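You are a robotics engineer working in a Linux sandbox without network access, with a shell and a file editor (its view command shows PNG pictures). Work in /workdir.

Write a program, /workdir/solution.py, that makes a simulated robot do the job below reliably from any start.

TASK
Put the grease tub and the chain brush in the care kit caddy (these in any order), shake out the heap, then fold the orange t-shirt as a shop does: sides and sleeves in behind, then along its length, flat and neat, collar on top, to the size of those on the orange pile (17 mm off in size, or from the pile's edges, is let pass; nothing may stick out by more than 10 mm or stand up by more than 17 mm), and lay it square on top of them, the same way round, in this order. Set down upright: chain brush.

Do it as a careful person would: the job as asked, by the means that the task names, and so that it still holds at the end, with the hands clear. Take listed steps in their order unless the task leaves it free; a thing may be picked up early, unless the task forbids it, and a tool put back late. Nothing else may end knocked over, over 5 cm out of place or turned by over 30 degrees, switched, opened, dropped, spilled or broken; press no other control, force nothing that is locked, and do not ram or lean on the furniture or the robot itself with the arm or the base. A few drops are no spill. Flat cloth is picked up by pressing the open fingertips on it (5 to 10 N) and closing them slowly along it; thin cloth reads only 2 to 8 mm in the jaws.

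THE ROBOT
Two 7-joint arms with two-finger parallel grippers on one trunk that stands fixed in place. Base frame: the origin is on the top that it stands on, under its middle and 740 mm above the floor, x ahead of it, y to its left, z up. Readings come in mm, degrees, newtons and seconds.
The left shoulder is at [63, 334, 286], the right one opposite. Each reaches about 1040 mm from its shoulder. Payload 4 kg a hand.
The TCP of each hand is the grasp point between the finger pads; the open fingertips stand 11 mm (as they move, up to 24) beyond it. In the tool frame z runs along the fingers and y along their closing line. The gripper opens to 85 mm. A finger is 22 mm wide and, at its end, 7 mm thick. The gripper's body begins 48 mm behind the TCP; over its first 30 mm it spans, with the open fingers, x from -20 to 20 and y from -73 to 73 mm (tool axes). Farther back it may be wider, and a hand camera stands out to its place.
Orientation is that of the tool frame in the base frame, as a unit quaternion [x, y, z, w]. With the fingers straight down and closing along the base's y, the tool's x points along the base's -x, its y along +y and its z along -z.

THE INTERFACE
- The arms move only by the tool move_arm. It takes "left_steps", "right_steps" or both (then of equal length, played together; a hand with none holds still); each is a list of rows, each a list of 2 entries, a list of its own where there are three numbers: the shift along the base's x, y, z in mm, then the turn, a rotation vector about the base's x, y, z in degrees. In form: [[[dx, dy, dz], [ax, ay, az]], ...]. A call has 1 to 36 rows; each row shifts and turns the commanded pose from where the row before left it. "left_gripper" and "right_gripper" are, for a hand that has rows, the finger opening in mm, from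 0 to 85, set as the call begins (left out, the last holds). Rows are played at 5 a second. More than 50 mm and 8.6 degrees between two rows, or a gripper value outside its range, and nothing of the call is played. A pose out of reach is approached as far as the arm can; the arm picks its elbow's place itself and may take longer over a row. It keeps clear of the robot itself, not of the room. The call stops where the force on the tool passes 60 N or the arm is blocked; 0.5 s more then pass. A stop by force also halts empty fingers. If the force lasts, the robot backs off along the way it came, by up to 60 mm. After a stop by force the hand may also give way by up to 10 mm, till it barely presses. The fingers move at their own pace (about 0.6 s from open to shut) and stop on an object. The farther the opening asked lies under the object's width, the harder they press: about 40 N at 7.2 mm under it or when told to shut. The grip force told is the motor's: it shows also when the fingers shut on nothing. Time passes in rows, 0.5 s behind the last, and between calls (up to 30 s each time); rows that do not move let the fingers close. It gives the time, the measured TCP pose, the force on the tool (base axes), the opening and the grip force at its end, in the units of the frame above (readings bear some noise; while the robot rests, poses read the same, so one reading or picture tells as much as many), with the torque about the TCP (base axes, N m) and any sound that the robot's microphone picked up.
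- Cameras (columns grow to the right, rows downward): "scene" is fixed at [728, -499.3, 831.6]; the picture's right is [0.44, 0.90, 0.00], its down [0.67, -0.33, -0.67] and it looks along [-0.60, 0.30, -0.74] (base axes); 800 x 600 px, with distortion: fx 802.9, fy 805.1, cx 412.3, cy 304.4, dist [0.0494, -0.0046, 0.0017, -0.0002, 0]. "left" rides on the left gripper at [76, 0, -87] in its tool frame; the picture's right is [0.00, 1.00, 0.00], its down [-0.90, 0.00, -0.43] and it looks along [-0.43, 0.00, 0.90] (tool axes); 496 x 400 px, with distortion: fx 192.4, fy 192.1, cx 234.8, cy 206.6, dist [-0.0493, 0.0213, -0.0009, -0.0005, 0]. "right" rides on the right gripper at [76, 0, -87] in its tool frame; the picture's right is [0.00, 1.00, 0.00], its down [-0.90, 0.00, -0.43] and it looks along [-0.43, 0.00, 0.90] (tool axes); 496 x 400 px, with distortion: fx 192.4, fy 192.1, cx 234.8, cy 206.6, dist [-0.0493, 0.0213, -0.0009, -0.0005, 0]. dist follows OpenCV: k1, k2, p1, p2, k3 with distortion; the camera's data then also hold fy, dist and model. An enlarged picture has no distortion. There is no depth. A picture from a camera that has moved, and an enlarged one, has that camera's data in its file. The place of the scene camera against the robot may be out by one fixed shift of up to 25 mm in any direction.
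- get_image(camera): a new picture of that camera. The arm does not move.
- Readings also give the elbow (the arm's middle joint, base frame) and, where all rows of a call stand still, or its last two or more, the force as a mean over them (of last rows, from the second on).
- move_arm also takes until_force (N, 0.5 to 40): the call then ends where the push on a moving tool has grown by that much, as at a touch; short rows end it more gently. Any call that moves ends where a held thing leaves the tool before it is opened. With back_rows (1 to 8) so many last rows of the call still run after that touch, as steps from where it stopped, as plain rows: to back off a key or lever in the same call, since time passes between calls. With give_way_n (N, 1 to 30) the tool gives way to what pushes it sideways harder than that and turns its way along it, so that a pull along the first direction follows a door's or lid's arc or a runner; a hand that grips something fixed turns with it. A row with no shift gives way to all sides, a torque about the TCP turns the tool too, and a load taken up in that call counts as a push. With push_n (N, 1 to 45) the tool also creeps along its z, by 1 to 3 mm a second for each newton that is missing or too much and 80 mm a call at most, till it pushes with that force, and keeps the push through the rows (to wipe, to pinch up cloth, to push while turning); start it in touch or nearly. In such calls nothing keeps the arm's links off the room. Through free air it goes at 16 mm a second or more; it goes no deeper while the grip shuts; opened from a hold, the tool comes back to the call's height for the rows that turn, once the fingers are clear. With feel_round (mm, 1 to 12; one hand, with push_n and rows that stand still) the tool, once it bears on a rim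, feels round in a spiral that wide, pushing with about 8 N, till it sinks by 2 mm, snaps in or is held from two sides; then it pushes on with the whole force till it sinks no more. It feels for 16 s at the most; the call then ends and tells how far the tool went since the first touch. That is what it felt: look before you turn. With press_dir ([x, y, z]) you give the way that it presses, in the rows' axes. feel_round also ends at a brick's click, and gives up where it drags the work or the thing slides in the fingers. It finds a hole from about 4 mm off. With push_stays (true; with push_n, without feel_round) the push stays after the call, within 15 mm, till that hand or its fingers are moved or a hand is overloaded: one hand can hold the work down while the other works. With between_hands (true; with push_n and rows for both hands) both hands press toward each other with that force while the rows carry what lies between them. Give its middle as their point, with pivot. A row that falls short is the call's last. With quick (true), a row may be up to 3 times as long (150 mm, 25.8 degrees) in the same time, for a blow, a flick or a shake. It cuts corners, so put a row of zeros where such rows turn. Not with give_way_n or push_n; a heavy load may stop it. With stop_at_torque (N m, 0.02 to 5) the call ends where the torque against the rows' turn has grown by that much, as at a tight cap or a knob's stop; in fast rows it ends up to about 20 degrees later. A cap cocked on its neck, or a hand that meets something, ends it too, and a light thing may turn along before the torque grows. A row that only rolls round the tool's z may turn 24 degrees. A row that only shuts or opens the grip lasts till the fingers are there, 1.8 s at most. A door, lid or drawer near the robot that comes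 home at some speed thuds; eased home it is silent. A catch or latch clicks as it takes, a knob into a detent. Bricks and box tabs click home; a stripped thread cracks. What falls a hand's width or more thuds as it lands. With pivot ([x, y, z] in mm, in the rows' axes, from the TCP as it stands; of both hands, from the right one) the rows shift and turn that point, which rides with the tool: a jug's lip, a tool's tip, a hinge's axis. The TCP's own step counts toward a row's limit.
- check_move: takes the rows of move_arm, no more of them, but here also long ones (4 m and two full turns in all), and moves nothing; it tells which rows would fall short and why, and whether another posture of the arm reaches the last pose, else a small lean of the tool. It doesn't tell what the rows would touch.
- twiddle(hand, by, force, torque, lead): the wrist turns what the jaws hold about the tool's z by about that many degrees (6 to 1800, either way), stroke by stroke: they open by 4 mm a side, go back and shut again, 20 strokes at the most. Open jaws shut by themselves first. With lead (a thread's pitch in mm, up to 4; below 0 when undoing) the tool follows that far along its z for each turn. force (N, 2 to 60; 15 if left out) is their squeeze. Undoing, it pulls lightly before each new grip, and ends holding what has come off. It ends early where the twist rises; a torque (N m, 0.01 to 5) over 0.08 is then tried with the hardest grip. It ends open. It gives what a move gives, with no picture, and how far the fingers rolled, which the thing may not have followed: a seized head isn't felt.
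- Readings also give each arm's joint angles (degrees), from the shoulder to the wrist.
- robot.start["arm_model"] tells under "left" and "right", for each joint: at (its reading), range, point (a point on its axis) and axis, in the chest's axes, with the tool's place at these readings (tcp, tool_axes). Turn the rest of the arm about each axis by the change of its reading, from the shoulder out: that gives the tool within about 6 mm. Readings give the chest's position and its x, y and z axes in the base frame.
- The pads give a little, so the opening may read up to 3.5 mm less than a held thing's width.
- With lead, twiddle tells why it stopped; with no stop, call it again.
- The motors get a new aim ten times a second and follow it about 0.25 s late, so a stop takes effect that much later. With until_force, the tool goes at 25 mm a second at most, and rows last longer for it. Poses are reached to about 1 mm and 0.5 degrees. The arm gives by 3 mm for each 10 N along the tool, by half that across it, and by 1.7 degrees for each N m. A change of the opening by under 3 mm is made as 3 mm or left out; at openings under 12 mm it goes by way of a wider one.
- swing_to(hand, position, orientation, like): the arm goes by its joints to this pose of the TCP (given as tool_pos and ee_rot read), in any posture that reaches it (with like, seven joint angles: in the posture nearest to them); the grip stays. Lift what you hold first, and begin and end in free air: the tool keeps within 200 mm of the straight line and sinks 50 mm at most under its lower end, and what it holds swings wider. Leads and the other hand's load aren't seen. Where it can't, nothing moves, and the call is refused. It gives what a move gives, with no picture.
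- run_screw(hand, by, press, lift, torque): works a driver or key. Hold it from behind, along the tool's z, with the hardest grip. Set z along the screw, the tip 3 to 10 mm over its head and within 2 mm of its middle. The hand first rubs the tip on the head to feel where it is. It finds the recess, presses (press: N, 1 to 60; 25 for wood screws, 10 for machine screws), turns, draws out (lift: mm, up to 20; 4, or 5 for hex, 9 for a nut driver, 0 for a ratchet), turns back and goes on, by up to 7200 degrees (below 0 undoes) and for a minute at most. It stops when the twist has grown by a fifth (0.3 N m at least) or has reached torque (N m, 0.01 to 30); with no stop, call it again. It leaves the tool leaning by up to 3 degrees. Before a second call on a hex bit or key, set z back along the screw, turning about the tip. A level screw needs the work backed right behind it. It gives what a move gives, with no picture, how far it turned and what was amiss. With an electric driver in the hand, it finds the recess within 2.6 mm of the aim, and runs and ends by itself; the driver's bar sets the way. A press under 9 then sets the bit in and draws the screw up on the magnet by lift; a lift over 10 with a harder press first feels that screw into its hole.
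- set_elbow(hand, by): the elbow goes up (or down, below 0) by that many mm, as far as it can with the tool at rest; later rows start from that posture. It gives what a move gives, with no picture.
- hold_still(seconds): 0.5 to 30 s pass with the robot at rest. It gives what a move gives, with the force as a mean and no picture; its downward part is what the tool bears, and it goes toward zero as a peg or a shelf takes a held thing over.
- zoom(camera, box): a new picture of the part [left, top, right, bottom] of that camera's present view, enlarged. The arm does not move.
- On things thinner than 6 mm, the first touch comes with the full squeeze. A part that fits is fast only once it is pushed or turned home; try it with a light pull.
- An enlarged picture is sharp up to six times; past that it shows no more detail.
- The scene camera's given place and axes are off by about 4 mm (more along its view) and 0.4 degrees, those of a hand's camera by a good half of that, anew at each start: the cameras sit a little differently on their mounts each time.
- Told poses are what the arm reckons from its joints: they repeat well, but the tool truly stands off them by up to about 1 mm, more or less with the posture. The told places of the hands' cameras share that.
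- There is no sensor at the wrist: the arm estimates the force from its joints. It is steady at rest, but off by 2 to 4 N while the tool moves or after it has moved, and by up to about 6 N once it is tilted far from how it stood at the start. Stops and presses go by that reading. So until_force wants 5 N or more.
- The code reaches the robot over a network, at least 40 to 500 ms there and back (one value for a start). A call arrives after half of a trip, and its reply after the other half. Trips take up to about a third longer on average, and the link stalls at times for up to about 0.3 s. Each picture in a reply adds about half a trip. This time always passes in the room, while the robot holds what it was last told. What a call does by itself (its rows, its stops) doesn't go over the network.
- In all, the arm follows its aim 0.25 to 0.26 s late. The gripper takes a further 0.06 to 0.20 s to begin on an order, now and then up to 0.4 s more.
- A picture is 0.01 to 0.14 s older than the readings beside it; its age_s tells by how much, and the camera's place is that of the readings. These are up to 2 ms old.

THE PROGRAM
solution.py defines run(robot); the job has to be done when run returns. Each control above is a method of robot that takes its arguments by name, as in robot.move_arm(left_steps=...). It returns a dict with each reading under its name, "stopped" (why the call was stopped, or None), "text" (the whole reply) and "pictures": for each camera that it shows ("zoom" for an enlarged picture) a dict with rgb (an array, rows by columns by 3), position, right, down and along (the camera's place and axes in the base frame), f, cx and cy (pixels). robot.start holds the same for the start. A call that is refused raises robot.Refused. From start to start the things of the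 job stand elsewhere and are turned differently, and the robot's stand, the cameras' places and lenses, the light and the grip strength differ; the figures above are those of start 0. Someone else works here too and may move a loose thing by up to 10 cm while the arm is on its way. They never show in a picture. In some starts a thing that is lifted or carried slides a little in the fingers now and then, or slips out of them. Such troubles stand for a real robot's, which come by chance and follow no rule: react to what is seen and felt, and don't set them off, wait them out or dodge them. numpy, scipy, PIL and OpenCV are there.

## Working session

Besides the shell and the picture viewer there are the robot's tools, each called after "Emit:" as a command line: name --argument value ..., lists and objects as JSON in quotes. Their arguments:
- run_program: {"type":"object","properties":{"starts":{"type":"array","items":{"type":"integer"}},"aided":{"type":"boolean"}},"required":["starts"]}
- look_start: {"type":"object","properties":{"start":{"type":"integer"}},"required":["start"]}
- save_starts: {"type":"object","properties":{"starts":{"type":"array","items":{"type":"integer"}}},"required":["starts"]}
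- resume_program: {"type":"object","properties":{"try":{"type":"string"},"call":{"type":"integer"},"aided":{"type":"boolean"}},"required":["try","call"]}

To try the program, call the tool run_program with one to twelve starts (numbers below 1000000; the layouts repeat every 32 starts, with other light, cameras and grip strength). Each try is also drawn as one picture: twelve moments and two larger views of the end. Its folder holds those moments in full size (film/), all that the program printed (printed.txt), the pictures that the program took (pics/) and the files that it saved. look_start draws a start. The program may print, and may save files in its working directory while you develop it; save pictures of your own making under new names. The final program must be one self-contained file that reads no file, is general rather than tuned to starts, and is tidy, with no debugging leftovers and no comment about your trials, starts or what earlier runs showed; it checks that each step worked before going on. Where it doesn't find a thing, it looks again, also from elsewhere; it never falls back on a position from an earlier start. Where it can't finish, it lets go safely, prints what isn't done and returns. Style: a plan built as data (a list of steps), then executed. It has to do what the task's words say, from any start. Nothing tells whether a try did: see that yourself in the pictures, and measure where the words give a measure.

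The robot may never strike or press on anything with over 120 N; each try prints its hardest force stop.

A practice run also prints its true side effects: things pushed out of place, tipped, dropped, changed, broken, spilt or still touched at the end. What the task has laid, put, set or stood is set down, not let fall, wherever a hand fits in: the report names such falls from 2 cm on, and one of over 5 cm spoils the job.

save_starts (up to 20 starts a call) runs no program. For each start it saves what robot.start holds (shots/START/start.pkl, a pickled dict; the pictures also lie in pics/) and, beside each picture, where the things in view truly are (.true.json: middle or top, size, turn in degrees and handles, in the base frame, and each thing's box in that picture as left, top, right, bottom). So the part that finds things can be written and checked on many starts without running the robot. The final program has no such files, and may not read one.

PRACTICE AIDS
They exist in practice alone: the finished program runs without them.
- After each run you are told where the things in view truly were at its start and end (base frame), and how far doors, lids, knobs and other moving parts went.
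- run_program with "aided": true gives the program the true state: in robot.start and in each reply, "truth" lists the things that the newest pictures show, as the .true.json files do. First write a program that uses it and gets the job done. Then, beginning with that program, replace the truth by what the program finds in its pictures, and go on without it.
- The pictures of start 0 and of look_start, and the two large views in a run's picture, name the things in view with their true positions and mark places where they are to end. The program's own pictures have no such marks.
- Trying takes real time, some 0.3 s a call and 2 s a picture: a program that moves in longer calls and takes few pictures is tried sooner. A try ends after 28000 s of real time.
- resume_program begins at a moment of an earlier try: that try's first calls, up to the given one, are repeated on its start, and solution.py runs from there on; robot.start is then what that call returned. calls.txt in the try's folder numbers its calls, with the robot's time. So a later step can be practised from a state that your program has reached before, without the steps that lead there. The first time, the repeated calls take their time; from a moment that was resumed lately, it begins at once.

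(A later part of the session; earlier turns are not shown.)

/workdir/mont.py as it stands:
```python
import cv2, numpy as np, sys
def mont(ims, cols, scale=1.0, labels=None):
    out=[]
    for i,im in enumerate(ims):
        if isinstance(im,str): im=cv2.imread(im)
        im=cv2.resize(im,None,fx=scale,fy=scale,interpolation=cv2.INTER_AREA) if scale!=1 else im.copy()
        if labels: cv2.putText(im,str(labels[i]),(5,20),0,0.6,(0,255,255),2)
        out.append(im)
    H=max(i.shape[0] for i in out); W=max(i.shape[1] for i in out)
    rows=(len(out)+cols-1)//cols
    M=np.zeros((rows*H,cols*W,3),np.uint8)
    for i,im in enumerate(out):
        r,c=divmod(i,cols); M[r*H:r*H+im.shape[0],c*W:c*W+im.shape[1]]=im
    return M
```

```bash
cd /workdir && ls -la . src && cat build.sh && cat src/a_geometry.py
```

```text
.:
total 84
drwxr-xr-x  8 agent agent 4096 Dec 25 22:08 .
drwxr-xr-x 22 root  root  4096 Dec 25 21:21 ..
-rwxr-xr-x  1 agent agent  145 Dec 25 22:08 build.sh
-rw-r--r--  1 agent agent  765 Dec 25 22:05 col.py
-rw-r--r--  1 agent agent  546 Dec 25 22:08 dev.py
-rw-r--r--  1 agent agent  813 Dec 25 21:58 ex.py
-rw-r--r--  1 agent agent 1535 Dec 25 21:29 geo.py
-rw-r--r--  1 agent agent 5577 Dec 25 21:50 lib.py
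-rw-r--r--  1 agent agent 2876 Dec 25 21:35 lib0.py
-rw-r--r--  1 agent agent  633 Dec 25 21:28 mont.py
drwxr-xr-x  2 agent agent 4096 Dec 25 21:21 pics
-rw-r--r--  1 agent agent 1690 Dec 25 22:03 post.py
drwxr-xr-x 12 agent agent 4096 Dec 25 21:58 runs
drwxr-xr-x 34 agent agent 4096 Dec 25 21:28 shots
-rw-r--r--  1 agent agent  479 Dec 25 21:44 show.py
-rw-r--r--  1 agent agent 6390 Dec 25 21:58 solution.py
drwxr-xr-x  2 agent agent 4096 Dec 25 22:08 src
drwxr-xr-x  3 agent agent 4096 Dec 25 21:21 start0
drwxr-xr-x  2 agent agent 4096 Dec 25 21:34 v

src:
total 36
drwxr-xr-x 2 agent agent 4096 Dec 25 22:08 .
drwxr-xr-x 8 agent agent 4096 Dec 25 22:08 ..
-rw-r--r-- 1 agent agent 6275 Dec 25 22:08 a_geometry.py
-rw-r--r-- 1 agent agent 4899 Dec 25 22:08 b_arms.py
-rw-r--r-- 1 agent agent 5607 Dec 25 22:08 c_vision.py
-rw-r--r-- 1 agent agent 2642 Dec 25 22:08 z_dev.py
#!/bin/bash
cd /workdir; cat src/[a-y]_*.py src/z_dev.py "$@" > solution.py; python3 -c "import ast;ast.parse(open('solution.py').read())"; date
import cv2
import numpy as np
from scipy import ndimage
from scipy.optimize import least_squares
from scipy.spatial.transform import Rotation

# ---------------------------------------------------------------------------------------------
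# Geometry. Work is done in the bench frame: u along the wall, v toward the wall, z up (mm).
# A hand's pose is [u, v, z, yaw, lean u, lean v]: yaw is the direction of the camera's side,
# lean is the tilt (degrees) toward which the fingers point.
# ---------------------------------------------------------------------------------------------
BENCH = Rotation.from_euler("z", -45, degrees=True).as_matrix()
WALL = 450.0
HANDS = ("left", "right")
FOOT = {"left": (BENCH.T @ [60, 330, 0])[:2], "right": (BENCH.T @ [60, -330, 0])[:2]}
SHOULDER_Z, UPPER_ARM, FOREARM, WRIST_TO_TCP = 286.0, 421.0, 314.0, 310.0
TIP = 24.0


class Trouble(Exception):
    """A step did not go as planned."""


def other(hand):
    return "right" if hand == "left" else "left"


def norm(a):
    return np.linalg.norm(a, axis=-1)


def unit(a):
    a = np.asarray(a, float)
    return a / np.maximum(norm(a), 1e-9)[..., None]


def heading(d):
    return np.degrees(np.arctan2(d[1], d[0]))


def toward(angle):
    return np.array([np.cos(np.radians(angle)), np.sin(np.radians(angle))])


def left_of(d):
    return np.array([-d[1], d[0]])


def wrap(angle):
    return (angle + 180) % 360 - 180


def pose(xy, z, yaw, lean=(0, 0)):
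    return np.array([xy[0], xy[1], z, yaw, lean[0], lean[1]], float)


def moved(q, by=(0, 0), up=0.0):
    return q + np.array([by[0], by[1], up, 0, 0, 0])


def tool_axes(q):
    """The tool's axes (as columns) in the bench frame, for one pose or many."""
    q = np.asarray(q, float)
    zero = np.zeros_like(q[..., 0])
    tilt = Rotation.from_rotvec(np.stack([q[..., 5], -q[..., 4], zero], -1), degrees=True)
    turn = Rotation.from_rotvec(np.stack([zero, zero, q[..., 3]], -1), degrees=True)
    return (tilt * turn).as_matrix() * [1, -1, -1]


def pose_from_reading(position, quaternion):
    axes = BENCH.T @ Rotation.from_quat(quaternion).as_matrix()
    lean = unit(axes[:2, 2]) * np.degrees(np.arccos(np.clip(-axes[2, 2], -1, 1)))
    upright = Rotation.from_rotvec([-lean[1], lean[0], 0], degrees=True).as_matrix() @ axes
    return np.array([*(BENCH.T @ position), heading(upright[:, 0]), *lean])


def in_range(hand, xy, yaw):
    """The same direction, counted so that the wrist's end stop is not crossed."""
    outward = heading(np.asarray(xy[:2]) - FOOT[hand])
    return outward + wrap(yaw - outward)


def balls_along(a, b, radius, count):
    return [[*p, radius] for p in np.linspace(a, b, count)]


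def hand_balls(opening):
    """Balls [x, y, z, radius] that cover a hand, in its tool frame."""
    half = opening / 2
    balls = [[0, 0, -75, 40], [0, 0, -120, 45], [0, 0, -175, 45], [0, 0, -240, 45], [0, 0, -310, 58],
             [76, 0, -97, 20], [65, 28, -170, 24], [65, -28, -170, 24], [-52, 0, -110, 24]]
    for side in (1, -1):
        balls += [[0, side * (half + 3), 12, 12], [0, side * (half + 10), -22, 17],
                  [0, side * (0.3 * half + 40), -62, 21]]
    return np.array(balls, float)


POST = np.array([[0, 0, 5, 50], [0, 0, 40, 48], [0, 0, 75, 36]]
                + balls_along([-78, -78, 118], [44, 44, 102], 30, 8)
                + balls_along([-6, -6, 120], [-150, -150, 940], 20, 36), float)


def arm_balls(hand, q, opening):
    """Centres [poses, balls, 3] and radii of hand and arm, the elbow taken to stand upright.
    Also gives the room that the joints have left, as a length."""
    q = np.atleast_2d(q)
    axes, own = tool_axes(q), hand_balls(opening)
    centres = q[:, None, :3] + np.einsum("nij,bj->nbi", axes, own[:, :3])
    shoulder = np.array([*FOOT[hand], SHOULDER_Z])
    wrist = q[:, :3] - WRIST_TO_TCP * axes[:, :, 2]
    span, line = norm(wrist - shoulder), unit(wrist - shoulder)
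    along = np.clip((UPPER_ARM ** 2 - FOREARM ** 2 + span ** 2) / (2 * span), 0, UPPER_ARM)
    upward = unit([0, 0, 1] - line * line[:, 2:])
    elbow = shoulder + line * along[:, None] + upward * np.sqrt(UPPER_ARM ** 2 - along ** 2)[:, None]
    share = np.array([0.25, 0.5, 0.75, 1.0])[None, :, None]
    forearm = wrist[:, None] + share * (elbow - wrist)[:, None]
    upper = shoulder + (share - 0.25) * (elbow - shoulder)[:, None]
    radii = np.concatenate([own[:, 3], [45, 45, 48, 62, 66, 50, 48, 48]])
    bend = np.degrees(np.arccos(np.clip(np.sum(unit(wrist - elbow) * axes[:, :, 2], 1), -1, 1)))
    offset = wrist[:, :2] - FOOT[hand]
    twist = np.abs(q[:, 3] - heading(unit(q[:, :2] - FOOT[hand]).T))
    twist = np.minimum(twist, np.abs(twist - 360) + 40) if hand == "left" else twist
    slack = np.min([span - 235, 730 - span, norm(offset) - 120, 3 * (116 - bend), 3 * (168 - twist)], 0)
    return np.concatenate([centres, forearm, upper], 1), radii, slack


def ball_gaps(centres, radii, balls):
    gaps = norm(centres[:, :, None] - balls[..., None, :, :3]) - radii[:, None] - balls[..., None, :, 3]
    return gaps.min((1, 2))


def clearances(hand, q, opening, things=None):
    """How far each pose keeps the arm from the wall, the post, itself, its limits and things."""
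    centres, radii, slack = arm_balls(hand, q, opening)
    own = len(hand_balls(opening))
    column = np.array(balls_along([*FOOT[hand], 0], [*FOOT[hand], 230], 50, 6) + [[*FOOT[hand], 286, 68]])
    upper = np.concatenate([centres[:, -3:], np.broadcast_to(radii[-3:, None], (len(centres), 3, 1))], 2)
    result = {"joints": slack,
              "wall": (WALL - centres[:, :, 1] - radii).min(1),
              "post": ball_gaps(centres, radii, POST),
              "itself": np.minimum(ball_gaps(centres[:, :own], radii[:own], column),
                                   ball_gaps(centres[:, :own], radii[:own], upper))}
    if things is not None and len(things):
        result["things"] = ball_gaps(centres, radii, np.asarray(things, float))
    return result


def room(hand, q, opening, things=None):
    return np.min(list(clearances(hand, q, opening, things).values()), 0)


def as_balls(hand, q, opening):
    centres, radii, _ = arm_balls(hand, q, opening)
    return np.concatenate([centres, np.broadcast_to(radii[:, None], (*centres.shape[:2], 1))], 2)
```

```bash
cd /workdir && cat src/b_arms.py src/c_vision.py src/z_dev.py dev.py
```

```text
# ---------------------------------------------------------------------------------------------
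# Motion
# ---------------------------------------------------------------------------------------------
LEANS = np.array([[0.0, 0.0]] + [t * toward(a) for t in range(6, 61, 6) for a in range(0, 360, 20)])


class Arms:
    """Moves both hands through poses and keeps the newest readings."""

    def __init__(self, robot):
        self.robot = robot
        self.reading = dict(robot.start)
        self.things = np.zeros((0, 4))
        self.aim = {}
        for hand in HANDS:
            q = self.measured(hand)
            roll = self.reading[hand + "_joint angles"][6] * (-1 if hand == "left" else 1)
            expected = heading(q[:2] - FOOT[hand]) + roll
            q[3] = expected + wrap(q[3] - expected)
            self.aim[hand] = q

    def measured(self, hand):
        q = pose_from_reading(self.reading[hand + "_tool_pos"], self.reading[hand + "_ee_rot"])
        if hand in self.aim:
            q[3] = self.aim[hand][3] + wrap(q[3] - self.aim[hand][3])
        return q

    def gap(self, hand):
        return self.reading[hand + "_finger_gap"]

    def force(self, hand):
        return BENCH.T @ self.reading[hand + "_force"]

    def stance(self, hand, xy, z, yaw, opening=10, margin=22, avoid=None, prefer=(0, 0), level=1.0):
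        """The pose at this place with the least lean that keeps the arm clear.
        level > 1 shuns leans that raise one fingertip above the other."""
        poses = np.array([pose(xy, z, yaw, lean) for lean in LEANS])
        things = self.things if avoid is None else np.vstack([self.things, avoid])
        lack = np.maximum(margin - room(hand, poses, opening, things), 0)
        sideways = np.abs(LEANS @ left_of(toward(yaw)))
        return poses[np.argmin(3 * lack + norm(LEANS - prefer) + (level - 1) * sideways)]

    def trace(self, paths, step, turn):
        """Cuts the hands' paths into poses that lie one row apart."""
        poses = {hand: [self.aim[hand]] for hand in paths}
        for i in range(max(len(path) for path in paths.values())):
            goals = {hand: path[min(i, len(path) - 1)] for hand, path in paths.items()}
            length = step[i] if np.ndim(step) else step
            moves = [goals[hand] - poses[hand][-1] for hand in paths]
            count = max(max(norm(d[:3]) / length, 1.03 * norm(d[3:]) / turn, 1) for d in moves)
            for hand in paths:
                poses[hand] += list(np.linspace(poses[hand][-1], goals[hand], int(np.ceil(count)) + 1)[1:])
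        return {hand: np.array(chain) for hand, chain in poses.items()}

    def go(self, paths, step=49.0, turn=8.4, grip=None, **options):
        """Takes the hands through their poses together. Tells whether a touch ended the move."""
        chains = self.trace({hand: np.atleast_2d(path) for hand, path in paths.items()}, step, turn)
        count = len(next(iter(chains.values()))) - 1
        for first in range(0, count, 36):
            call = dict(options)
            for hand, chain in chains.items():
                part = chain[first:first + 37]
                axes = Rotation.from_matrix(BENCH @ tool_axes(part))
                turns = (axes[1:] * axes[:-1].inv()).as_rotvec(degrees=True)
                call[hand + "_steps"] = np.stack([np.diff(part[:, :3], axis=0) @ BENCH.T, turns], 1).tolist()
                opening = grip.get(hand) if isinstance(grip, dict) else grip
                if opening is not None:
                    call[hand + "_gripper"] = float(opening)
                self.aim[hand] = part[-1].copy()
            reply = self.robot.move_arm(**call)
            self.reading.update(reply)
            trace_move(self, chains, first, reply, grip, options) #DEV
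            short = "out of reach" in reply["text"] and any(
                norm(self.measured(hand)[:3] - self.aim[hand][:3]) > 8 for hand in chains)
            if reply["stopped"] or short or "push_n" in options:
                for hand in chains:
                    self.aim[hand] = self.measured(hand)
                    self.aim[hand][2] -= 0.3 * max(self.force(hand)[2], 0)
            if reply["stopped"] and "as much as was asked" in reply["stopped"]:
                return True
            if reply["stopped"] or short:
                raise Trouble(reply["stopped"] or "a pose was out of reach")
        return False

    def grip(self, hands, opening, rows=2, **options):
        self.go({hand: [self.aim[hand]] * rows for hand in hands}, grip=opening, **options)

    def look(self, camera, box=None):
        if box is None:
            reply = self.robot.get_image(camera=camera)
        else:
            reply = self.robot.zoom(camera=camera, box=[int(round(side)) for side in box])
        trace_picture(self, camera, box, reply) #DEV
        return View(reply["pictures"][camera if box is None else "zoom"])


# ---------------------------------------------------------------------------------------------
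# Pictures
# ---------------------------------------------------------------------------------------------
class View:
    """A picture with its camera, in the bench frame."""

    def __init__(self, picture):
        self.rgb = np.ascontiguousarray(picture["rgb"])
        self.eye = BENCH.T @ picture["position"]
        self.axes = np.array([picture["right"], picture["down"], picture["along"]]) @ BENCH
        self.matrix = np.array([[picture["f"], 0, picture["cx"]],
                                [0, picture.get("fy", picture["f"]), picture["cy"]], [0, 0, 1.0]])
        self.dist = np.zeros(5) if picture.get("dist") is None else np.array(picture["dist"], float)

    def project(self, points):
        local = (np.asarray(points, float) - self.eye) @ self.axes.T
        depth = np.maximum(local[..., 2], 1e-3)
        x, y = np.clip(local[..., 0] / depth, -3, 3), np.clip(local[..., 1] / depth, -3, 3)
        k1, k2, p1, p2, k3 = self.dist
        r2 = x * x + y * y
        gain = 1 + np.minimum(r2, 3) * (k1 + np.minimum(r2, 3) * (k2 + np.minimum(r2, 3) * k3))
        x, y = (x * gain + 2 * p1 * x * y + p2 * (r2 + 2 * x * x),
                y * gain + p1 * (r2 + 2 * y * y) + 2 * p2 * x * y)
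        return np.stack([x, y], -1) * np.diag(self.matrix)[:2] + self.matrix[:2, 2]

    def rays(self, pixels):
        flat = cv2.undistortPoints(np.asarray(pixels, float).reshape(-1, 1, 2), self.matrix, self.dist)[:, 0]
        return np.column_stack([flat, np.ones(len(flat))]) @ self.axes

    def on_level(self, pixels, z):
        rays = self.rays(pixels)
        return (self.eye + rays * ((z - self.eye[2]) / np.minimum(rays[:, 2:], -1e-3)))[:, :2]

    def box_round(self, points, border=6):
        pixels = self.project(points)
        size = self.rgb.shape[1::-1]
        return [*np.clip(pixels.min(0) - border, 0, size), *np.clip(pixels.max(0) + border, 0, size)]

    def plan(self, low, high, z, scale=1.0):
        return Plan(self, low, high, z, scale)


class Plan:
    """A picture laid onto the level z, seen from above: columns along u, rows along v."""

    def __init__(self, view, low, high, z, scale):
        self.low, self.scale, self.eye, self.z = np.array(low, float), scale, view.eye, z
        u, v = np.meshgrid(np.arange(low[0], high[0], scale), np.arange(low[1], high[1], scale))
        pixels = view.project(np.stack([u, v, np.full_like(u, z)], -1)).astype(np.float32)
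        self.grid = np.stack([u, v], -1)
        self.rgb = cv2.remap(view.rgb, pixels[..., 0], pixels[..., 1], cv2.INTER_LINEAR)
        self.seen = np.all((pixels > 1) & (pixels < np.array(view.rgb.shape[1::-1]) - 2), -1)

    def place(self, pixels):
        return self.low + np.asarray(pixels, float) * self.scale

    def sample(self, image, points, order=1):
        index = (np.asarray(points) - self.low) / self.scale
        return ndimage.map_coordinates(image, [index[..., 1], index[..., 0]], order=order, mode="nearest")


def disc(radius):
    size = 2 * int(round(radius)) + 1
    return cv2.getStructuringElement(cv2.MORPH_ELLIPSE, (size, size))


def opened(mask, radius):
    return cv2.morphologyEx(mask.astype(np.uint8), cv2.MORPH_OPEN, disc(radius)) > 0


def closed(mask, radius):
    return cv2.morphologyEx(mask.astype(np.uint8), cv2.MORPH_CLOSE, disc(radius)) > 0


def grown(mask, radius):
    return cv2.dilate(mask.astype(np.uint8), disc(radius)) > 0


def blobs(mask, least):
    """The connected parts of a mask with at least so many pixels, the largest first."""
    count, labels, stats, _ = cv2.connectedComponentsWithStats(mask.astype(np.uint8))
    order = 1 + np.argsort(-stats[1:, cv2.CC_STAT_AREA])
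    return [labels == k for k in order if stats[k, cv2.CC_STAT_AREA] >= least]


def warm_hue(rgb):
    """Hue from red (0) to yellow (1), saturation and redness of each pixel."""
    r, g, b = cv2.split(cv2.GaussianBlur(rgb, (0, 0), 0.8).astype(np.float32))
    return (g - b) / np.maximum(r - b, 1), (r - b) / np.maximum(r, 1), r


def orange(rgb):
    hue, saturation, red = warm_hue(rgb)
    return (hue < 0.46) & (hue > 0.05) & (saturation > 0.5) & (red > 38)


def cloth_mask(plan):
    """The largest orange patch of a plan, its print included."""
    parts = blobs(opened(orange(plan.rgb) & plan.seen, 1), 400 / plan.scale ** 2)
    if not parts:
        raise Trouble("the shirt is not in view")
    return ndimage.binary_fill_holes(closed(parts[0], 3 / plan.scale))


def cloth_tip(plan, mask, direction, bite=14.0):
    """The corner that reaches farthest in a direction: where to pinch it, and the way it points."""
    points = plan.grid[opened(mask, 2 / plan.scale)]
    reach = points @ unit(direction)
    tip = points[reach > reach.max() - 2].mean(0)
    tip = points[np.argmin(norm(points - tip))]
    outward = unit(tip - points[norm(points - tip) < 30].mean(0))
    return tip - bite * outward, outward


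def lowest_hanging(view, xy, top):
    """The height of the lower end of the cloth that hangs from the place xy."""
    rows, columns = np.nonzero(opened(orange(view.rgb), 1))
    if len(rows) < 50:
        raise Trouble("no shirt hangs from the hand")
    rays = view.rays(np.column_stack([columns, rows]))
    reach = (rays[:, :2] @ (xy - view.eye[:2])) / np.sum(rays[:, :2] ** 2, 1)
    points = view.eye + rays * reach[:, None]
    near = (reach > 0) & (norm(points[:, :2] - xy) < 110) & (points[:, 2] < top)
    if near.sum() < 50:
        raise Trouble("no shirt hangs from the hand")
    return np.sort(points[near, 2])[5]


import pickle, time
DEV = {"n": 0, "t": time.time(), "truth": None}
def dev_shirt(reply):
    for t in reply.get("truth") or []:
        if t["name"] == "orange t-shirt":
            DEV["truth"] = t
            return t
def dev_corners():
    t = DEV["truth"]
    return np.array([BENCH.T @ c for c in t["own_corners"] + [t["neck"]]])
def trace_move(arms, chains, first, reply, grip, options):
    for line in reply["text"].split("\n"):
        if not line.startswith(("left_", "right_", "time_s", "chest", "left joints", "right joints", "stopped in row 1 (", "stops so")):
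            print("   >", line[:200])
    full = {h: chains[h][first:first + 37] if h in chains else arms.aim[h][None] for h in HANDS}
    for h, c in chains.items():
        c = c[first:first + 37]
        cl = clearances(h, c, arms.gap(h), arms.things)
        cen, rad, _ = arm_balls(h, c, arms.gap(h))
        cl["arm"] = ball_gaps(cen, rad, as_balls(other(h), full[other(h)], arms.gap(other(h))))
        tight = {k: (int(v.min()), int(v.argmin())) for k, v in cl.items() if v.min() < 12}
        q = arms.measured(h)
        print("%s %2d r%3.0f t%.1f" % (h[0], len(c) - 1, time.time() - DEV["t"], reply["time_s"]), np.round(q).astype(int).tolist(),
              "e%.1f" % norm(q[:3] - arms.aim[h][:3]), "F", np.round(arms.force(h)).astype(int).tolist(), "gap", arms.gap(h),
              options or "", "J", np.round(reply[h + "_joint angles"]).astype(int).tolist(), ("TIGHT %s" % tight) if tight else "")
    DEV["t"] = time.time()
def trace_picture(arms, camera, box, reply):
    DEV["n"] += 1
    t = dev_shirt(reply)
    print("pic", DEV["n"], camera, "zoom" if box is not None else "", *([np.round(dev_corners()).astype(int).tolist(), "open", t["lies_open"], "top", t["top_z"]] if t else []))
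    p = dict(reply["pictures"][camera if box is None else "zoom"])
    p["rgb"] = cv2.imencode(".png", p["rgb"])[1]
    pickle.dump({"pic": p, "truth": reply.get("truth"), "aim": arms.aim, "camera": camera}, open("p%03d.pkl" % DEV["n"], "wb"))
    DEV["t"] = time.time()
def dev_draw(name, plan, mask=None, points=(), lines=()):
    im = np.ascontiguousarray(plan.rgb[:, :, ::-1])
    if mask is not None:
        cv2.drawContours(im, cv2.findContours(mask.astype(np.uint8), cv2.RETR_LIST, cv2.CHAIN_APPROX_NONE)[0], -1, (255, 255, 0), 1)
    px = lambda p: np.round((np.asarray(p)[..., :2] - plan.low) / plan.scale).astype(np.int32)
    for l in lines:
        cv2.polylines(im, [px(l)], True, (255, 0, 0), 1)
    for p in points:
        cv2.circle(im, tuple(px(p).tolist()), 4, (0, 255, 0), -1)
    cv2.imwrite("d%03d_%s.jpg" % (DEV["n"], name), im[::-1])
import glob
for _f in sorted(glob.glob('/workdir/src/[a-y]_*.py'))+['/workdir/src/z_dev.py']: exec(compile(open(_f).read(),_f,'exec'))
from mont import mont
def run_dir(r): return sorted(glob.glob('/workdir/runs/'+r+'*'))[0] if '_' not in r else '/workdir/runs/'+r
def load(r,n):
    d=pickle.load(open(run_dir(r)+'/p%03d.pkl'%n,'rb')); p=d['pic']
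    if p['rgb'].ndim<3: p['rgb']=cv2.imdecode(p['rgb'],1)
    return View(p),d
def bgr(x): return np.ascontiguousarray(x[:,:,::-1])
def pim(plan): return np.ascontiguousarray(plan.rgb[::-1,:,::-1])
```

```bash
cd /workdir && cat geo.py mont.py show.py ex.py && cat lib.py && ls runs && cat shots/1/pics/*scene.true.json | head -150
```

```text
import cv2, numpy as np, pickle, json
def project(pic, P):
    P=np.asarray(P,float); d=P-np.asarray(pic['position'])
    z=d@np.asarray(pic['along']); z=np.where(z<1,1e-3,z)
    x=d@np.asarray(pic['right'])/z; y=d@np.asarray(pic['down'])/z
    if pic.get('dist') is not None:
        k1,k2,p1,p2,k3=pic['dist']; r2=x*x+y*y; bad=r2>4
        g=1+k1*r2+k2*r2*r2+k3*r2**3
        x,y=x*g+2*p1*x*y+p2*(r2+2*x*x), y*g+p1*(r2+2*y*y)+2*p2*x*y
        x=np.where(bad,1e3,x)
    return np.stack([pic['f']*x+pic['cx'], pic.get('fy',pic['f'])*y+pic['cy']],-1)
S=np.sqrt(.5)
def uv2xy(u,v): return (u+v)*S,(v-u)*S
def xy2uv(x,y): return (x-y)*S,(x+y)*S
def top(pic,ur=(-700,900),vr=(-450,550),res=1.0,z=0,grid=True):
    u=np.arange(ur[0],ur[1],res); v=np.arange(vr[1],vr[0],-res)
    U,V=np.meshgrid(u,v); X,Y=uv2xy(U,V)
    px=project(pic,np.stack([X,Y,np.full_like(X,z)],-1)).astype(np.float32)
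    im=cv2.remap(np.ascontiguousarray(pic['rgb'][:,:,::-1]),px[...,0],px[...,1],cv2.INTER_CUBIC)
    if grid:
        for a in range(int(np.ceil(ur[0]/100))*100,ur[1],100):
            c=int((a-ur[0])/res); im[::4,c]=(0,255,255); cv2.putText(im,str(a),(c+2,12),0,0.4,(0,255,255),1)
        for a in range(int(np.ceil(vr[0]/100))*100,vr[1],100):
            r=min(int((vr[1]-a)/res),im.shape[0]-1); im[r,::4]=(0,255,255); cv2.putText(im,str(a),(2,r-2),0,0.4,(0,255,255),1)
    return im
def start(i): return pickle.load(open(f'shots/{i}/start.pkl','rb'))
def truth(i,c='scene'): return json.load(open(f'shots/{i}/pics/000_{c}.true.json'))['things']
import cv2, numpy as np, sys
def mont(ims, cols, scale=1.0, labels=None):
    out=[]
    for i,im in enumerate(ims):
        if isinstance(im,str): im=cv2.imread(im)
        im=cv2.resize(im,None,fx=scale,fy=scale,interpolation=cv2.INTER_AREA) if scale!=1 else im.copy()
        if labels: cv2.putText(im,str(labels[i]),(5,20),0,0.6,(0,255,255),2)
        out.append(im)
    H=max(i.shape[0] for i in out); W=max(i.shape[1] for i in out)
    rows=(len(out)+cols-1)//cols
    M=np.zeros((rows*H,cols*W,3),np.uint8)
    for i,im in enumerate(out):
        r,c=divmod(i,cols); M[r*H:r*H+im.shape[0],c*W:c*W+im.shape[1]]=im
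    return M
import sys,glob,os
from mont import *
d=sorted(glob.glob('runs/'+sys.argv[1]+'*'))[0]
f=[x for x in sorted(glob.glob(d+'/pics/*.png')) if not os.path.basename(x).startswith('000')]
if len(sys.argv)>2: f=eval('f['+sys.argv[2]+']')
ims=[cv2.imread(x) for x in f]
ims=[cv2.resize(i,None,fx=min(500/i.shape[1],400/i.shape[0]),fy=min(500/i.shape[1],400/i.shape[0]),interpolation=cv2.INTER_AREA) for i in ims]
cv2.imwrite('v/a.png',mont(ims,4,1,[os.path.basename(x)[:-4] for x in f]))
def run(robot):
    b=Bot(robot)
    b.go(left=[P((-150,300),450,0),P((-170,370),400,0),P((-170,375),335,0),P((-170,250),200,0,(0,10)),P((-175,130),70,0,(0,20)),P((-175,95),35,0,(0,20))],
         right=[P((335,300),450,0),P((315,370),400,0),P((315,375),335,0),P((312,250),200,0),P((305,140),90,0),P((295,110),35,0)],step=[40,30,20,30,30,20])
    b.pic('scene')
    b.hold(['left','right'],n=2,grip=40)
    b.go(left=[P((-170,95),150,0,(0,20)),P((-60,230),380,0)],right=[P((295,110),150,0),P((330,100),380,0)])
    b.pic('scene'); b.pic('left'); b.pic('right')
    b.go(left=[P((100,300),430,-90,(0,10))],right=[P((450,-50),380,0)])
    b.pic('left'); b.pic('left',[90,0,400,250]); b.pic('scene')
    b.go(left=[P((-100,250),400,-130,(0,-30))],right=[P((330,50),300,0,(-30,0))])
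    b.pic('left'); b.pic('right')
import numpy as np, cv2, time, pickle
from scipy.spatial.transform import Rotation as Rot
S=np.sqrt(.5)
TB=np.array([[S,S,0],[-S,S,0],[0,0,1.]])   # table -> base
def W(p): return TB@np.asarray(p,float)
def UV(p): return TB.T@np.asarray(p,float)
BASE={'left':UV([60,330,0])[:2],'right':UV([60,-330,0])[:2]}
def unit(a): a=np.asarray(a,float); return a/np.linalg.norm(a)
def ang(d): return np.degrees(np.arctan2(d[1],d[0]))
def dirv(a): return np.array([np.cos(np.radians(a)),np.sin(np.radians(a))])
def wrap(a): return (a+180)%360-180
def rot_of(q):
    "q=(u,v,z,yaw,lu,lv): yaw=direction of camera side; lean vector deg: where the fingertips point"
    R=Rot.from_euler('z',q[3],degrees=True)*Rot.from_matrix(np.diag([1.,-1,-1]))
    return Rot.from_matrix(TB)*Rot.from_rotvec([q[5],-q[4],0],degrees=True)*R
def pose_of(h,rep):
    p=UV(rep[h+'_tool_pos']); M=TB.T@Rot.from_quat(rep[h+'_ee_rot']).as_matrix()
    z=M[:,2]; t=np.degrees(np.arccos(np.clip(-z[2],-1,1))); l=z[:2]/max(np.linalg.norm(z[:2]),1e-9)*t
    M=Rot.from_rotvec([l[1],-l[0],0],degrees=True).inv().as_matrix()@M
    return np.array([*p,ang(M[:,0]),*l])
def outer(h,q):
    w=q[:2]-310*np.sin(np.radians(np.linalg.norm(q[4:6])))*q[4:6]/max(np.linalg.norm(q[4:6]),1e-9)
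    return ang(q[:2]-BASE[h])
def P(xy,z,yaw,lean=(0,0)): return np.array([xy[0],xy[1],z,yaw,lean[0],lean[1]],float)
class Bot:
    def __init__(s,robot):
        s.r=robot; s.last=dict(robot.start); s.n=0; s.cmd={}
        for h in BASE: s.sync(h)
    def sync(s,h):
        q=pose_of(h,s.last); o=outer(h,q)
        ref=s.cmd[h][3] if h in s.cmd else o+s.last[h+'_joint angles'][6]*(-1 if h=='left' else 1)
        q[3]=ref+wrap(q[3]-ref)
        s.cmd[h]=q
    def pose(s,h):
        q=pose_of(h,s.last); q[3]=s.cmd[h][3]+wrap(q[3]-s.cmd[h][3]); return q
    def take(s,rep):
        s.last.update(rep); return rep
    def yaw(s,h,xy,a,sym=True,near=None):
        "camera-side direction a (or its opposite) that is within joint range"
        o=ang(np.array(xy[:2])-BASE[h])
        c=[o+wrap(a+k-o) for k in ((0,180) if sym else (0,))]
        ref=o if near is None else near
        return min(c,key=lambda y:abs(y-ref)+1000*(abs(y-o)>160))
    def rows(s,paths,step,turn):
        k=max(len(p) for p in paths.values()); out={h:[] for h in paths}; cur={h:s.cmd[h] for h in paths}
        for i in range(k):
            tg={h:p[min(i,len(p)-1)] for h,p in paths.items()}
            st=step[i] if np.ndim(step) else step
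            n=1
            for h in paths:
                d=tg[h]-cur[h]; tilt=np.linalg.norm(d[4:]); pure=tilt<1e-6 and False
                n=max(n,int(np.ceil(np.linalg.norm(d[:3])/st*1.002)),int(np.ceil(np.hypot(abs(d[3]),tilt)*1.03/turn)))
            for h in paths:
                qs=[cur[h]+(tg[h]-cur[h])*j/n for j in range(n+1)]
                for a,b in zip(qs,qs[1:]):
                    out[h].append([W(b[:3]-a[:3]).tolist(),(rot_of(b)*rot_of(a).inv()).as_rotvec(degrees=True).tolist()])
                cur[h]=tg[h]
        return out,cur
    def go(s,step=50,turn=8.4,grip=None,**kw):
        paths={h:np.atleast_2d(np.array(kw.pop(h),float)) for h in ('left','right') if h in kw}
        rows,end=s.rows(paths,step,turn); n=len(next(iter(rows.values())))
        for i in range(0,n,36):
            a={h+'_steps':r[i:i+36] for h,r in rows.items()}
            for h in rows:
                g=grip.get(h) if isinstance(grip,dict) else grip
                if g is not None: a[h+'_gripper']=g
            t=time.time(); rep=s.take(s.r.move_arm(**a,**kw))
            for l in rep['text'].split('\n'):
                if not l.startswith(('left_','right_','time_s','chest','left joints','right joints')): print('   >',l[:300])
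            if rep['stopped']: break
        for h in rows:
            s.cmd[h]=end[h]; q=s.pose(h)
            err=np.linalg.norm(q[:3]-end[h][:3])
            if rep['stopped'] or 'push_n' in kw or err>20: 
                s.sync(h); s.cmd[h][2]-=0.3*max(rep[h+'_force'][2],0)
            print('%s %2d rows real %.0f t %.1f'%(h[0],n,time.time()-t,rep['time_s']),q.round(1).tolist(),'err %.1f'%err,rep[h+'_force'],rep[h+'_finger_gap'],grip,kw,np.round(rep[h+'_joint angles']).astype(int).tolist())
        return rep
    def hold(s,hands,n=1,**kw): return s.go(**{h:[s.cmd[h]]*n for h in hands},**kw)
    def pic(s,cam,box=None):
        rep=s.r.zoom(camera=cam,box=box) if box is not None else s.r.get_image(camera=cam)
        p=rep['pictures']['zoom' if box is not None else cam]
        s.n+=1; s.truth=shirt(rep) or getattr(s,'truth',None); print('pic',s.n,cam,end=' '); tell(rep); print()
        pickle.dump({'pic':p,'truth':rep.get('truth')},open('p%03d.pkl'%s.n,'wb'))
        return p
def shirt(rep):
    for t in rep.get('truth') or []:
        if t['name']=='orange t-shirt': return t
def tell(rep):
    t=shirt(rep)
    if t: print('  shirt',[UV(c).round().astype(int).tolist() for c in t['own_corners']],'neck',UV(t['neck']).round(),'open',t['lies_open'],'top',t['top_z'],end='')
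    return t
def corners(b): return np.array([UV(c) for c in b.truth['own_corners']])
def pinch(b,spots,opening=40):
    "spots: hand -> (xy, yaw)"
    b.go(**{h:[P(xy,max(b.cmd[h][2],70) if 0 else 70,y),P(xy,34,y)] for h,(xy,y) in spots.items()},grip=opening)
    for h,(xy,y) in spots.items(): b.go(**{h:P(xy,12,y)},until_force=5)
    for h in spots: b.hold([h],n=1,grip=0,push_n=7)
def pinch(b,spots,opening=40,z=23.5):
    b.go(**{h:[P(xy,70,y),P(xy,36,y),P(xy,z,y)] for h,(xy,y) in spots.items()},grip=opening,step=[50,50,7])
    b.hold(list(spots),n=2,grip=0)
002_start1
004_start0
005_start0
005_start30
006_start0
007_start0
008_start0
009_start0
010_start0
011_start0
{"time_s": 0.0, "things": [{"name": "grease tub", "centre": [354.0, -359.0, 19.0], "size": [40.0, 40.0, 38.0], "yaw": -55.0, "tilt": 0, "foot_top_z": [0.0, 38.0], "box": [353, 391, 390, 441]}, {"name": "care kit caddy", "top": [375.0, -542.0, 4.0], "size": [170.0, 170.0], "yaw": -45.0}, {"name": "chain brush", "centre": [296.0, -424.0, 18.0], "size": [20.0, 60.0, 36.0], "yaw": -60.0, "tilt": 0, "foot_top_z": [0.0, 36.0], "box": [275, 376, 326, 428]}, {"name": "orange t-shirt", "centre": [402.0, -88.0, 22.0], "corners": [[487.0, -160.0, 10.0], [468.0, 22.0, 5.0], [326.0, -6.0, 15.0], [325.0, -144.0, 16.0]], "top_z": 65.0, "own_corners": [[354.0, -59.0, 3.0], [409.0, -89.0, 2.0], [368.0, -150.0, 1.0], [473.0, 12.0, 2.0]], "lies_open": 0.22, "neck": [457.0, -107.0, 2.0], "box": [521, 322, 714, 452]}, {"name": "care kit caddy", "centre": [405.0, -511.0, 11.0], "size": [180.0, 268.0, 22.0], "yaw": -45.0, "tilt": 0, "foot_top_z": [0.0, 22.0], "box": [78, 401, 407, 618]}, {"name": "oil bottle", "centre": [391.0, -320.0, 44.0], "size": [29.0, 29.0, 88.0], "yaw": -45.0, "tilt": 0, "foot_top_z": [0.0, 88.0], "box": [404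, 377, 433, 449]}, {"name": "bottle cap", "centre": [248.0, -463.0, 10.0], "size": [19.0, 19.0, 20.0], "yaw": -45.0, "tilt": 0, "foot_top_z": [0.0, 20.0], "box": [247, 380, 266, 403]}, {"name": "wash bottle", "centre": [435.0, -276.0, 49.0], "size": [35.0, 35.0, 98.0], "yaw": -45.0, "tilt": 0, "foot_top_z": [0.0, 98.0], "box": [455, 382, 493, 466]}, {"name": "bottle cap", "centre": [214.0, -497.0, 10.0], "size": [19.0, 19.0, 20.0], "yaw": -45.0, "tilt": 0, "foot_top_z": [0.0, 20.0], "box": [211, 370, 229, 393]}, {"name": "yellow polishing cloth", "centre": [588.0, -296.0, 16.0], "corners": [[688.0, -300.0, 3.0], [680.0, -196.0, 8.0], [525.0, -292.0, 14.0], [546.0, -372.0, 1.0]], "top_z": 56.0, "own_corners": [[612.0, -311.0, 1.0], [546.0, -372.0, 1.0], [654.0, -355.0, 48.0], [689.0, -218.0, 1.0]], "lies_open": 0.27, "box": [437, 500, 686, 617]}]}
```

View /workdir/start0/pics/000_scene.png

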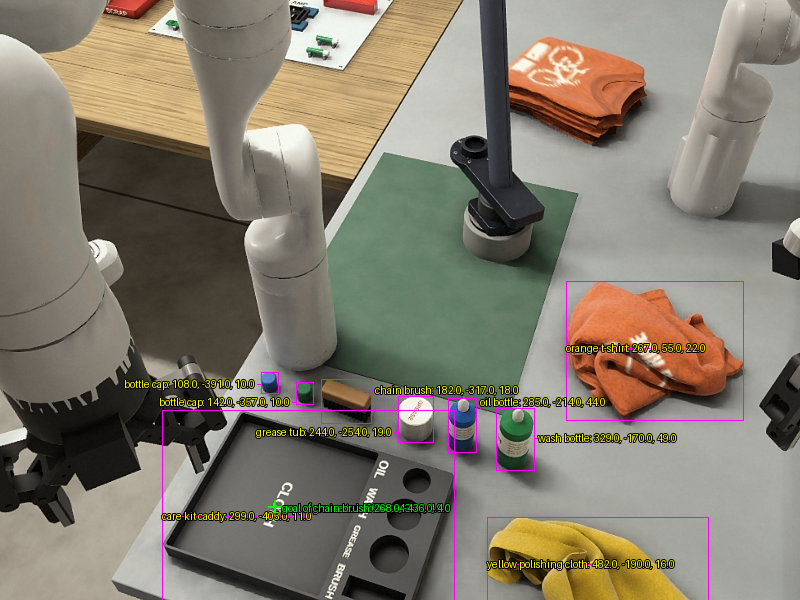

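```bash
cd /workdir && python3 show.py 011 -12: && tail -30 runs/011_start0/printed.txt | cut -c1-260
```

```text
   > left hand out of reach, approached as far as the arm can: row 13 (row 13: the arm would meet the robot's body; short by 9.0 mm and 0.0 degrees)
l 28 rows real 21 t 80.7 [-170.4, 346.2, 303.0, 0.1, -0.1, 2.4] err 367.4 [1.6, -2.0, 0.4] 3.2 None {} [-7, -38, 5, 129, 4, 87, 55]
r 28 rows real 21 t 80.7 [313.3, 338.6, 295.8, 0.2, 0.0, 0.0] err 347.3 [1.5, 2.4, 1.6] 3.6 None {} [56, 33, 29, 67, -15, 84, -74]
pic 1 scene   shirt [[-93, 342, 2], [204, 360, 2], [332, 339, 276], [-187, 348, 284]] neck [ 71. 371. 218.] open 0.17 top 296.0
l  2 rows real 8 t 82.3 [-169.4, 352.7, 305.4, -0.2, 0.2, 2.6] err 7.0 [13.7, 10.2, 1.8] 38.0 40 {} [-6, -37, 6, 128, 5, 86, 56]
r  2 rows real 8 t 82.3 [314.5, 339.1, 296.5, 0.2, 0.0, 0.0] err 1.7 [0.8, 1.3, 1.0] 39.5 40 {} [56, 33, 29, 66, -15, 84, -74]
   > stops so far: 1, the hardest at 67 N
   > stopped in row 2 (left hand): the force on the tool passed its limit at 67 N (the readings are from after the stop); the commanded pose is now the measured one
l 12 rows real 3 t 83.3 [-169.1, 353.8, 309.2, -0.7, 0.8, 5.6] err 179.6 [4.3, 3.9, 2.7] 39.1 None {} [-7, -39, 4, 128, 5, 86, 55]
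r 12 rows real 3 t 83.3 [312.8, 318.6, 282.8, 0.2, 0.0, -0.1] err 239.9 [-1.1, -0.4, 1.8] 39.5 None {} [58, 30, 29, 73, -14, 80, -74]
pic 2 scene   shirt [[-81, 354, 10], [202, 357, 2], [383, 355, 6], [-83, 398, 10]] neck [143. 412.   2.] open 0.32 top 56.0
pic 3 left   shirt [[-81, 354, 10], [202, 357, 2], [383, 355, 6], [-83, 398, 10]] neck [143. 412.   2.] open 0.32 top 56.0
pic 4 right   shirt [[-81, 354, 10], [202, 357, 2], [383, 355, 6], [-83, 398, 10]] neck [143. 412.   2.] open 0.32 top 56.0
   > stops so far: 1, the hardest at 67 N
l 11 rows real 2 t 87.4 [100.7, 296.4, 429.3, -90.0, 0.7, 10.4] err 3.7 [0.1, 0.4, -0.7] 34.8 None {} [20, -3, -29, 87, 9, 95, 86]
r 11 rows real 2 t 87.4 [449.3, -48.1, 381.4, 0.2, 0.0, 0.0] err 2.5 [1.7, -0.8, 0.8] 39.5 None {} [51, -19, 38, 104, 11, 91, -59]
pic 5 left   shirt [[-81, 354, 10], [202, 357, 2], [383, 355, 6], [-83, 398, 10]] neck [143. 412.   2.] open 0.32 top 56.0
pic 6 left   shirt [[-81, 354, 10], [202, 357, 2], [383, 355, 6], [-83, 398, 10]] neck [143. 412.   2.] open 0.32 top 56.0
pic 7 scene   shirt [[-81, 354, 10], [202, 357, 2], [383, 355, 6], [-83, 398, 10]] neck [143. 412.   2.] open 0.32 top 56.0
   > the left forearm leant on something, up to 49 N
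   > hardest press of base, trunk or arm so far: 49 N
   > stops so far: 1, the hardest at 67 N
l  7 rows real 2 t 90.7 [-100.8, 244.6, 400.5, -130.5, 0.8, -29.7] err 5.5 [0.3, 0.2, -0.7] 34.8 None {} [38, -28, 23, 114, -17, 104, 154]
r  7 rows real 2 t 90.7 [330.1, 50.8, 301.4, -0.2, -30.0, 0.3] err 1.6 [0.7, -0.4, 2.9] 39.5 None {} [51, 5, 51, 112, -24, 88, -38]
pic 8 left   shirt [[-81, 354, 10], [202, 357, 2], [383, 355, 6], [-83, 398, 10]] neck [143. 412.   2.] open 0.32 top 56.0
pic 9 right   shirt [[-81, 354, 10], [202, 357, 2], [383, 355, 6], [-83, 398, 10]] neck [143. 412.   2.] open 0.32 top 56.0
```

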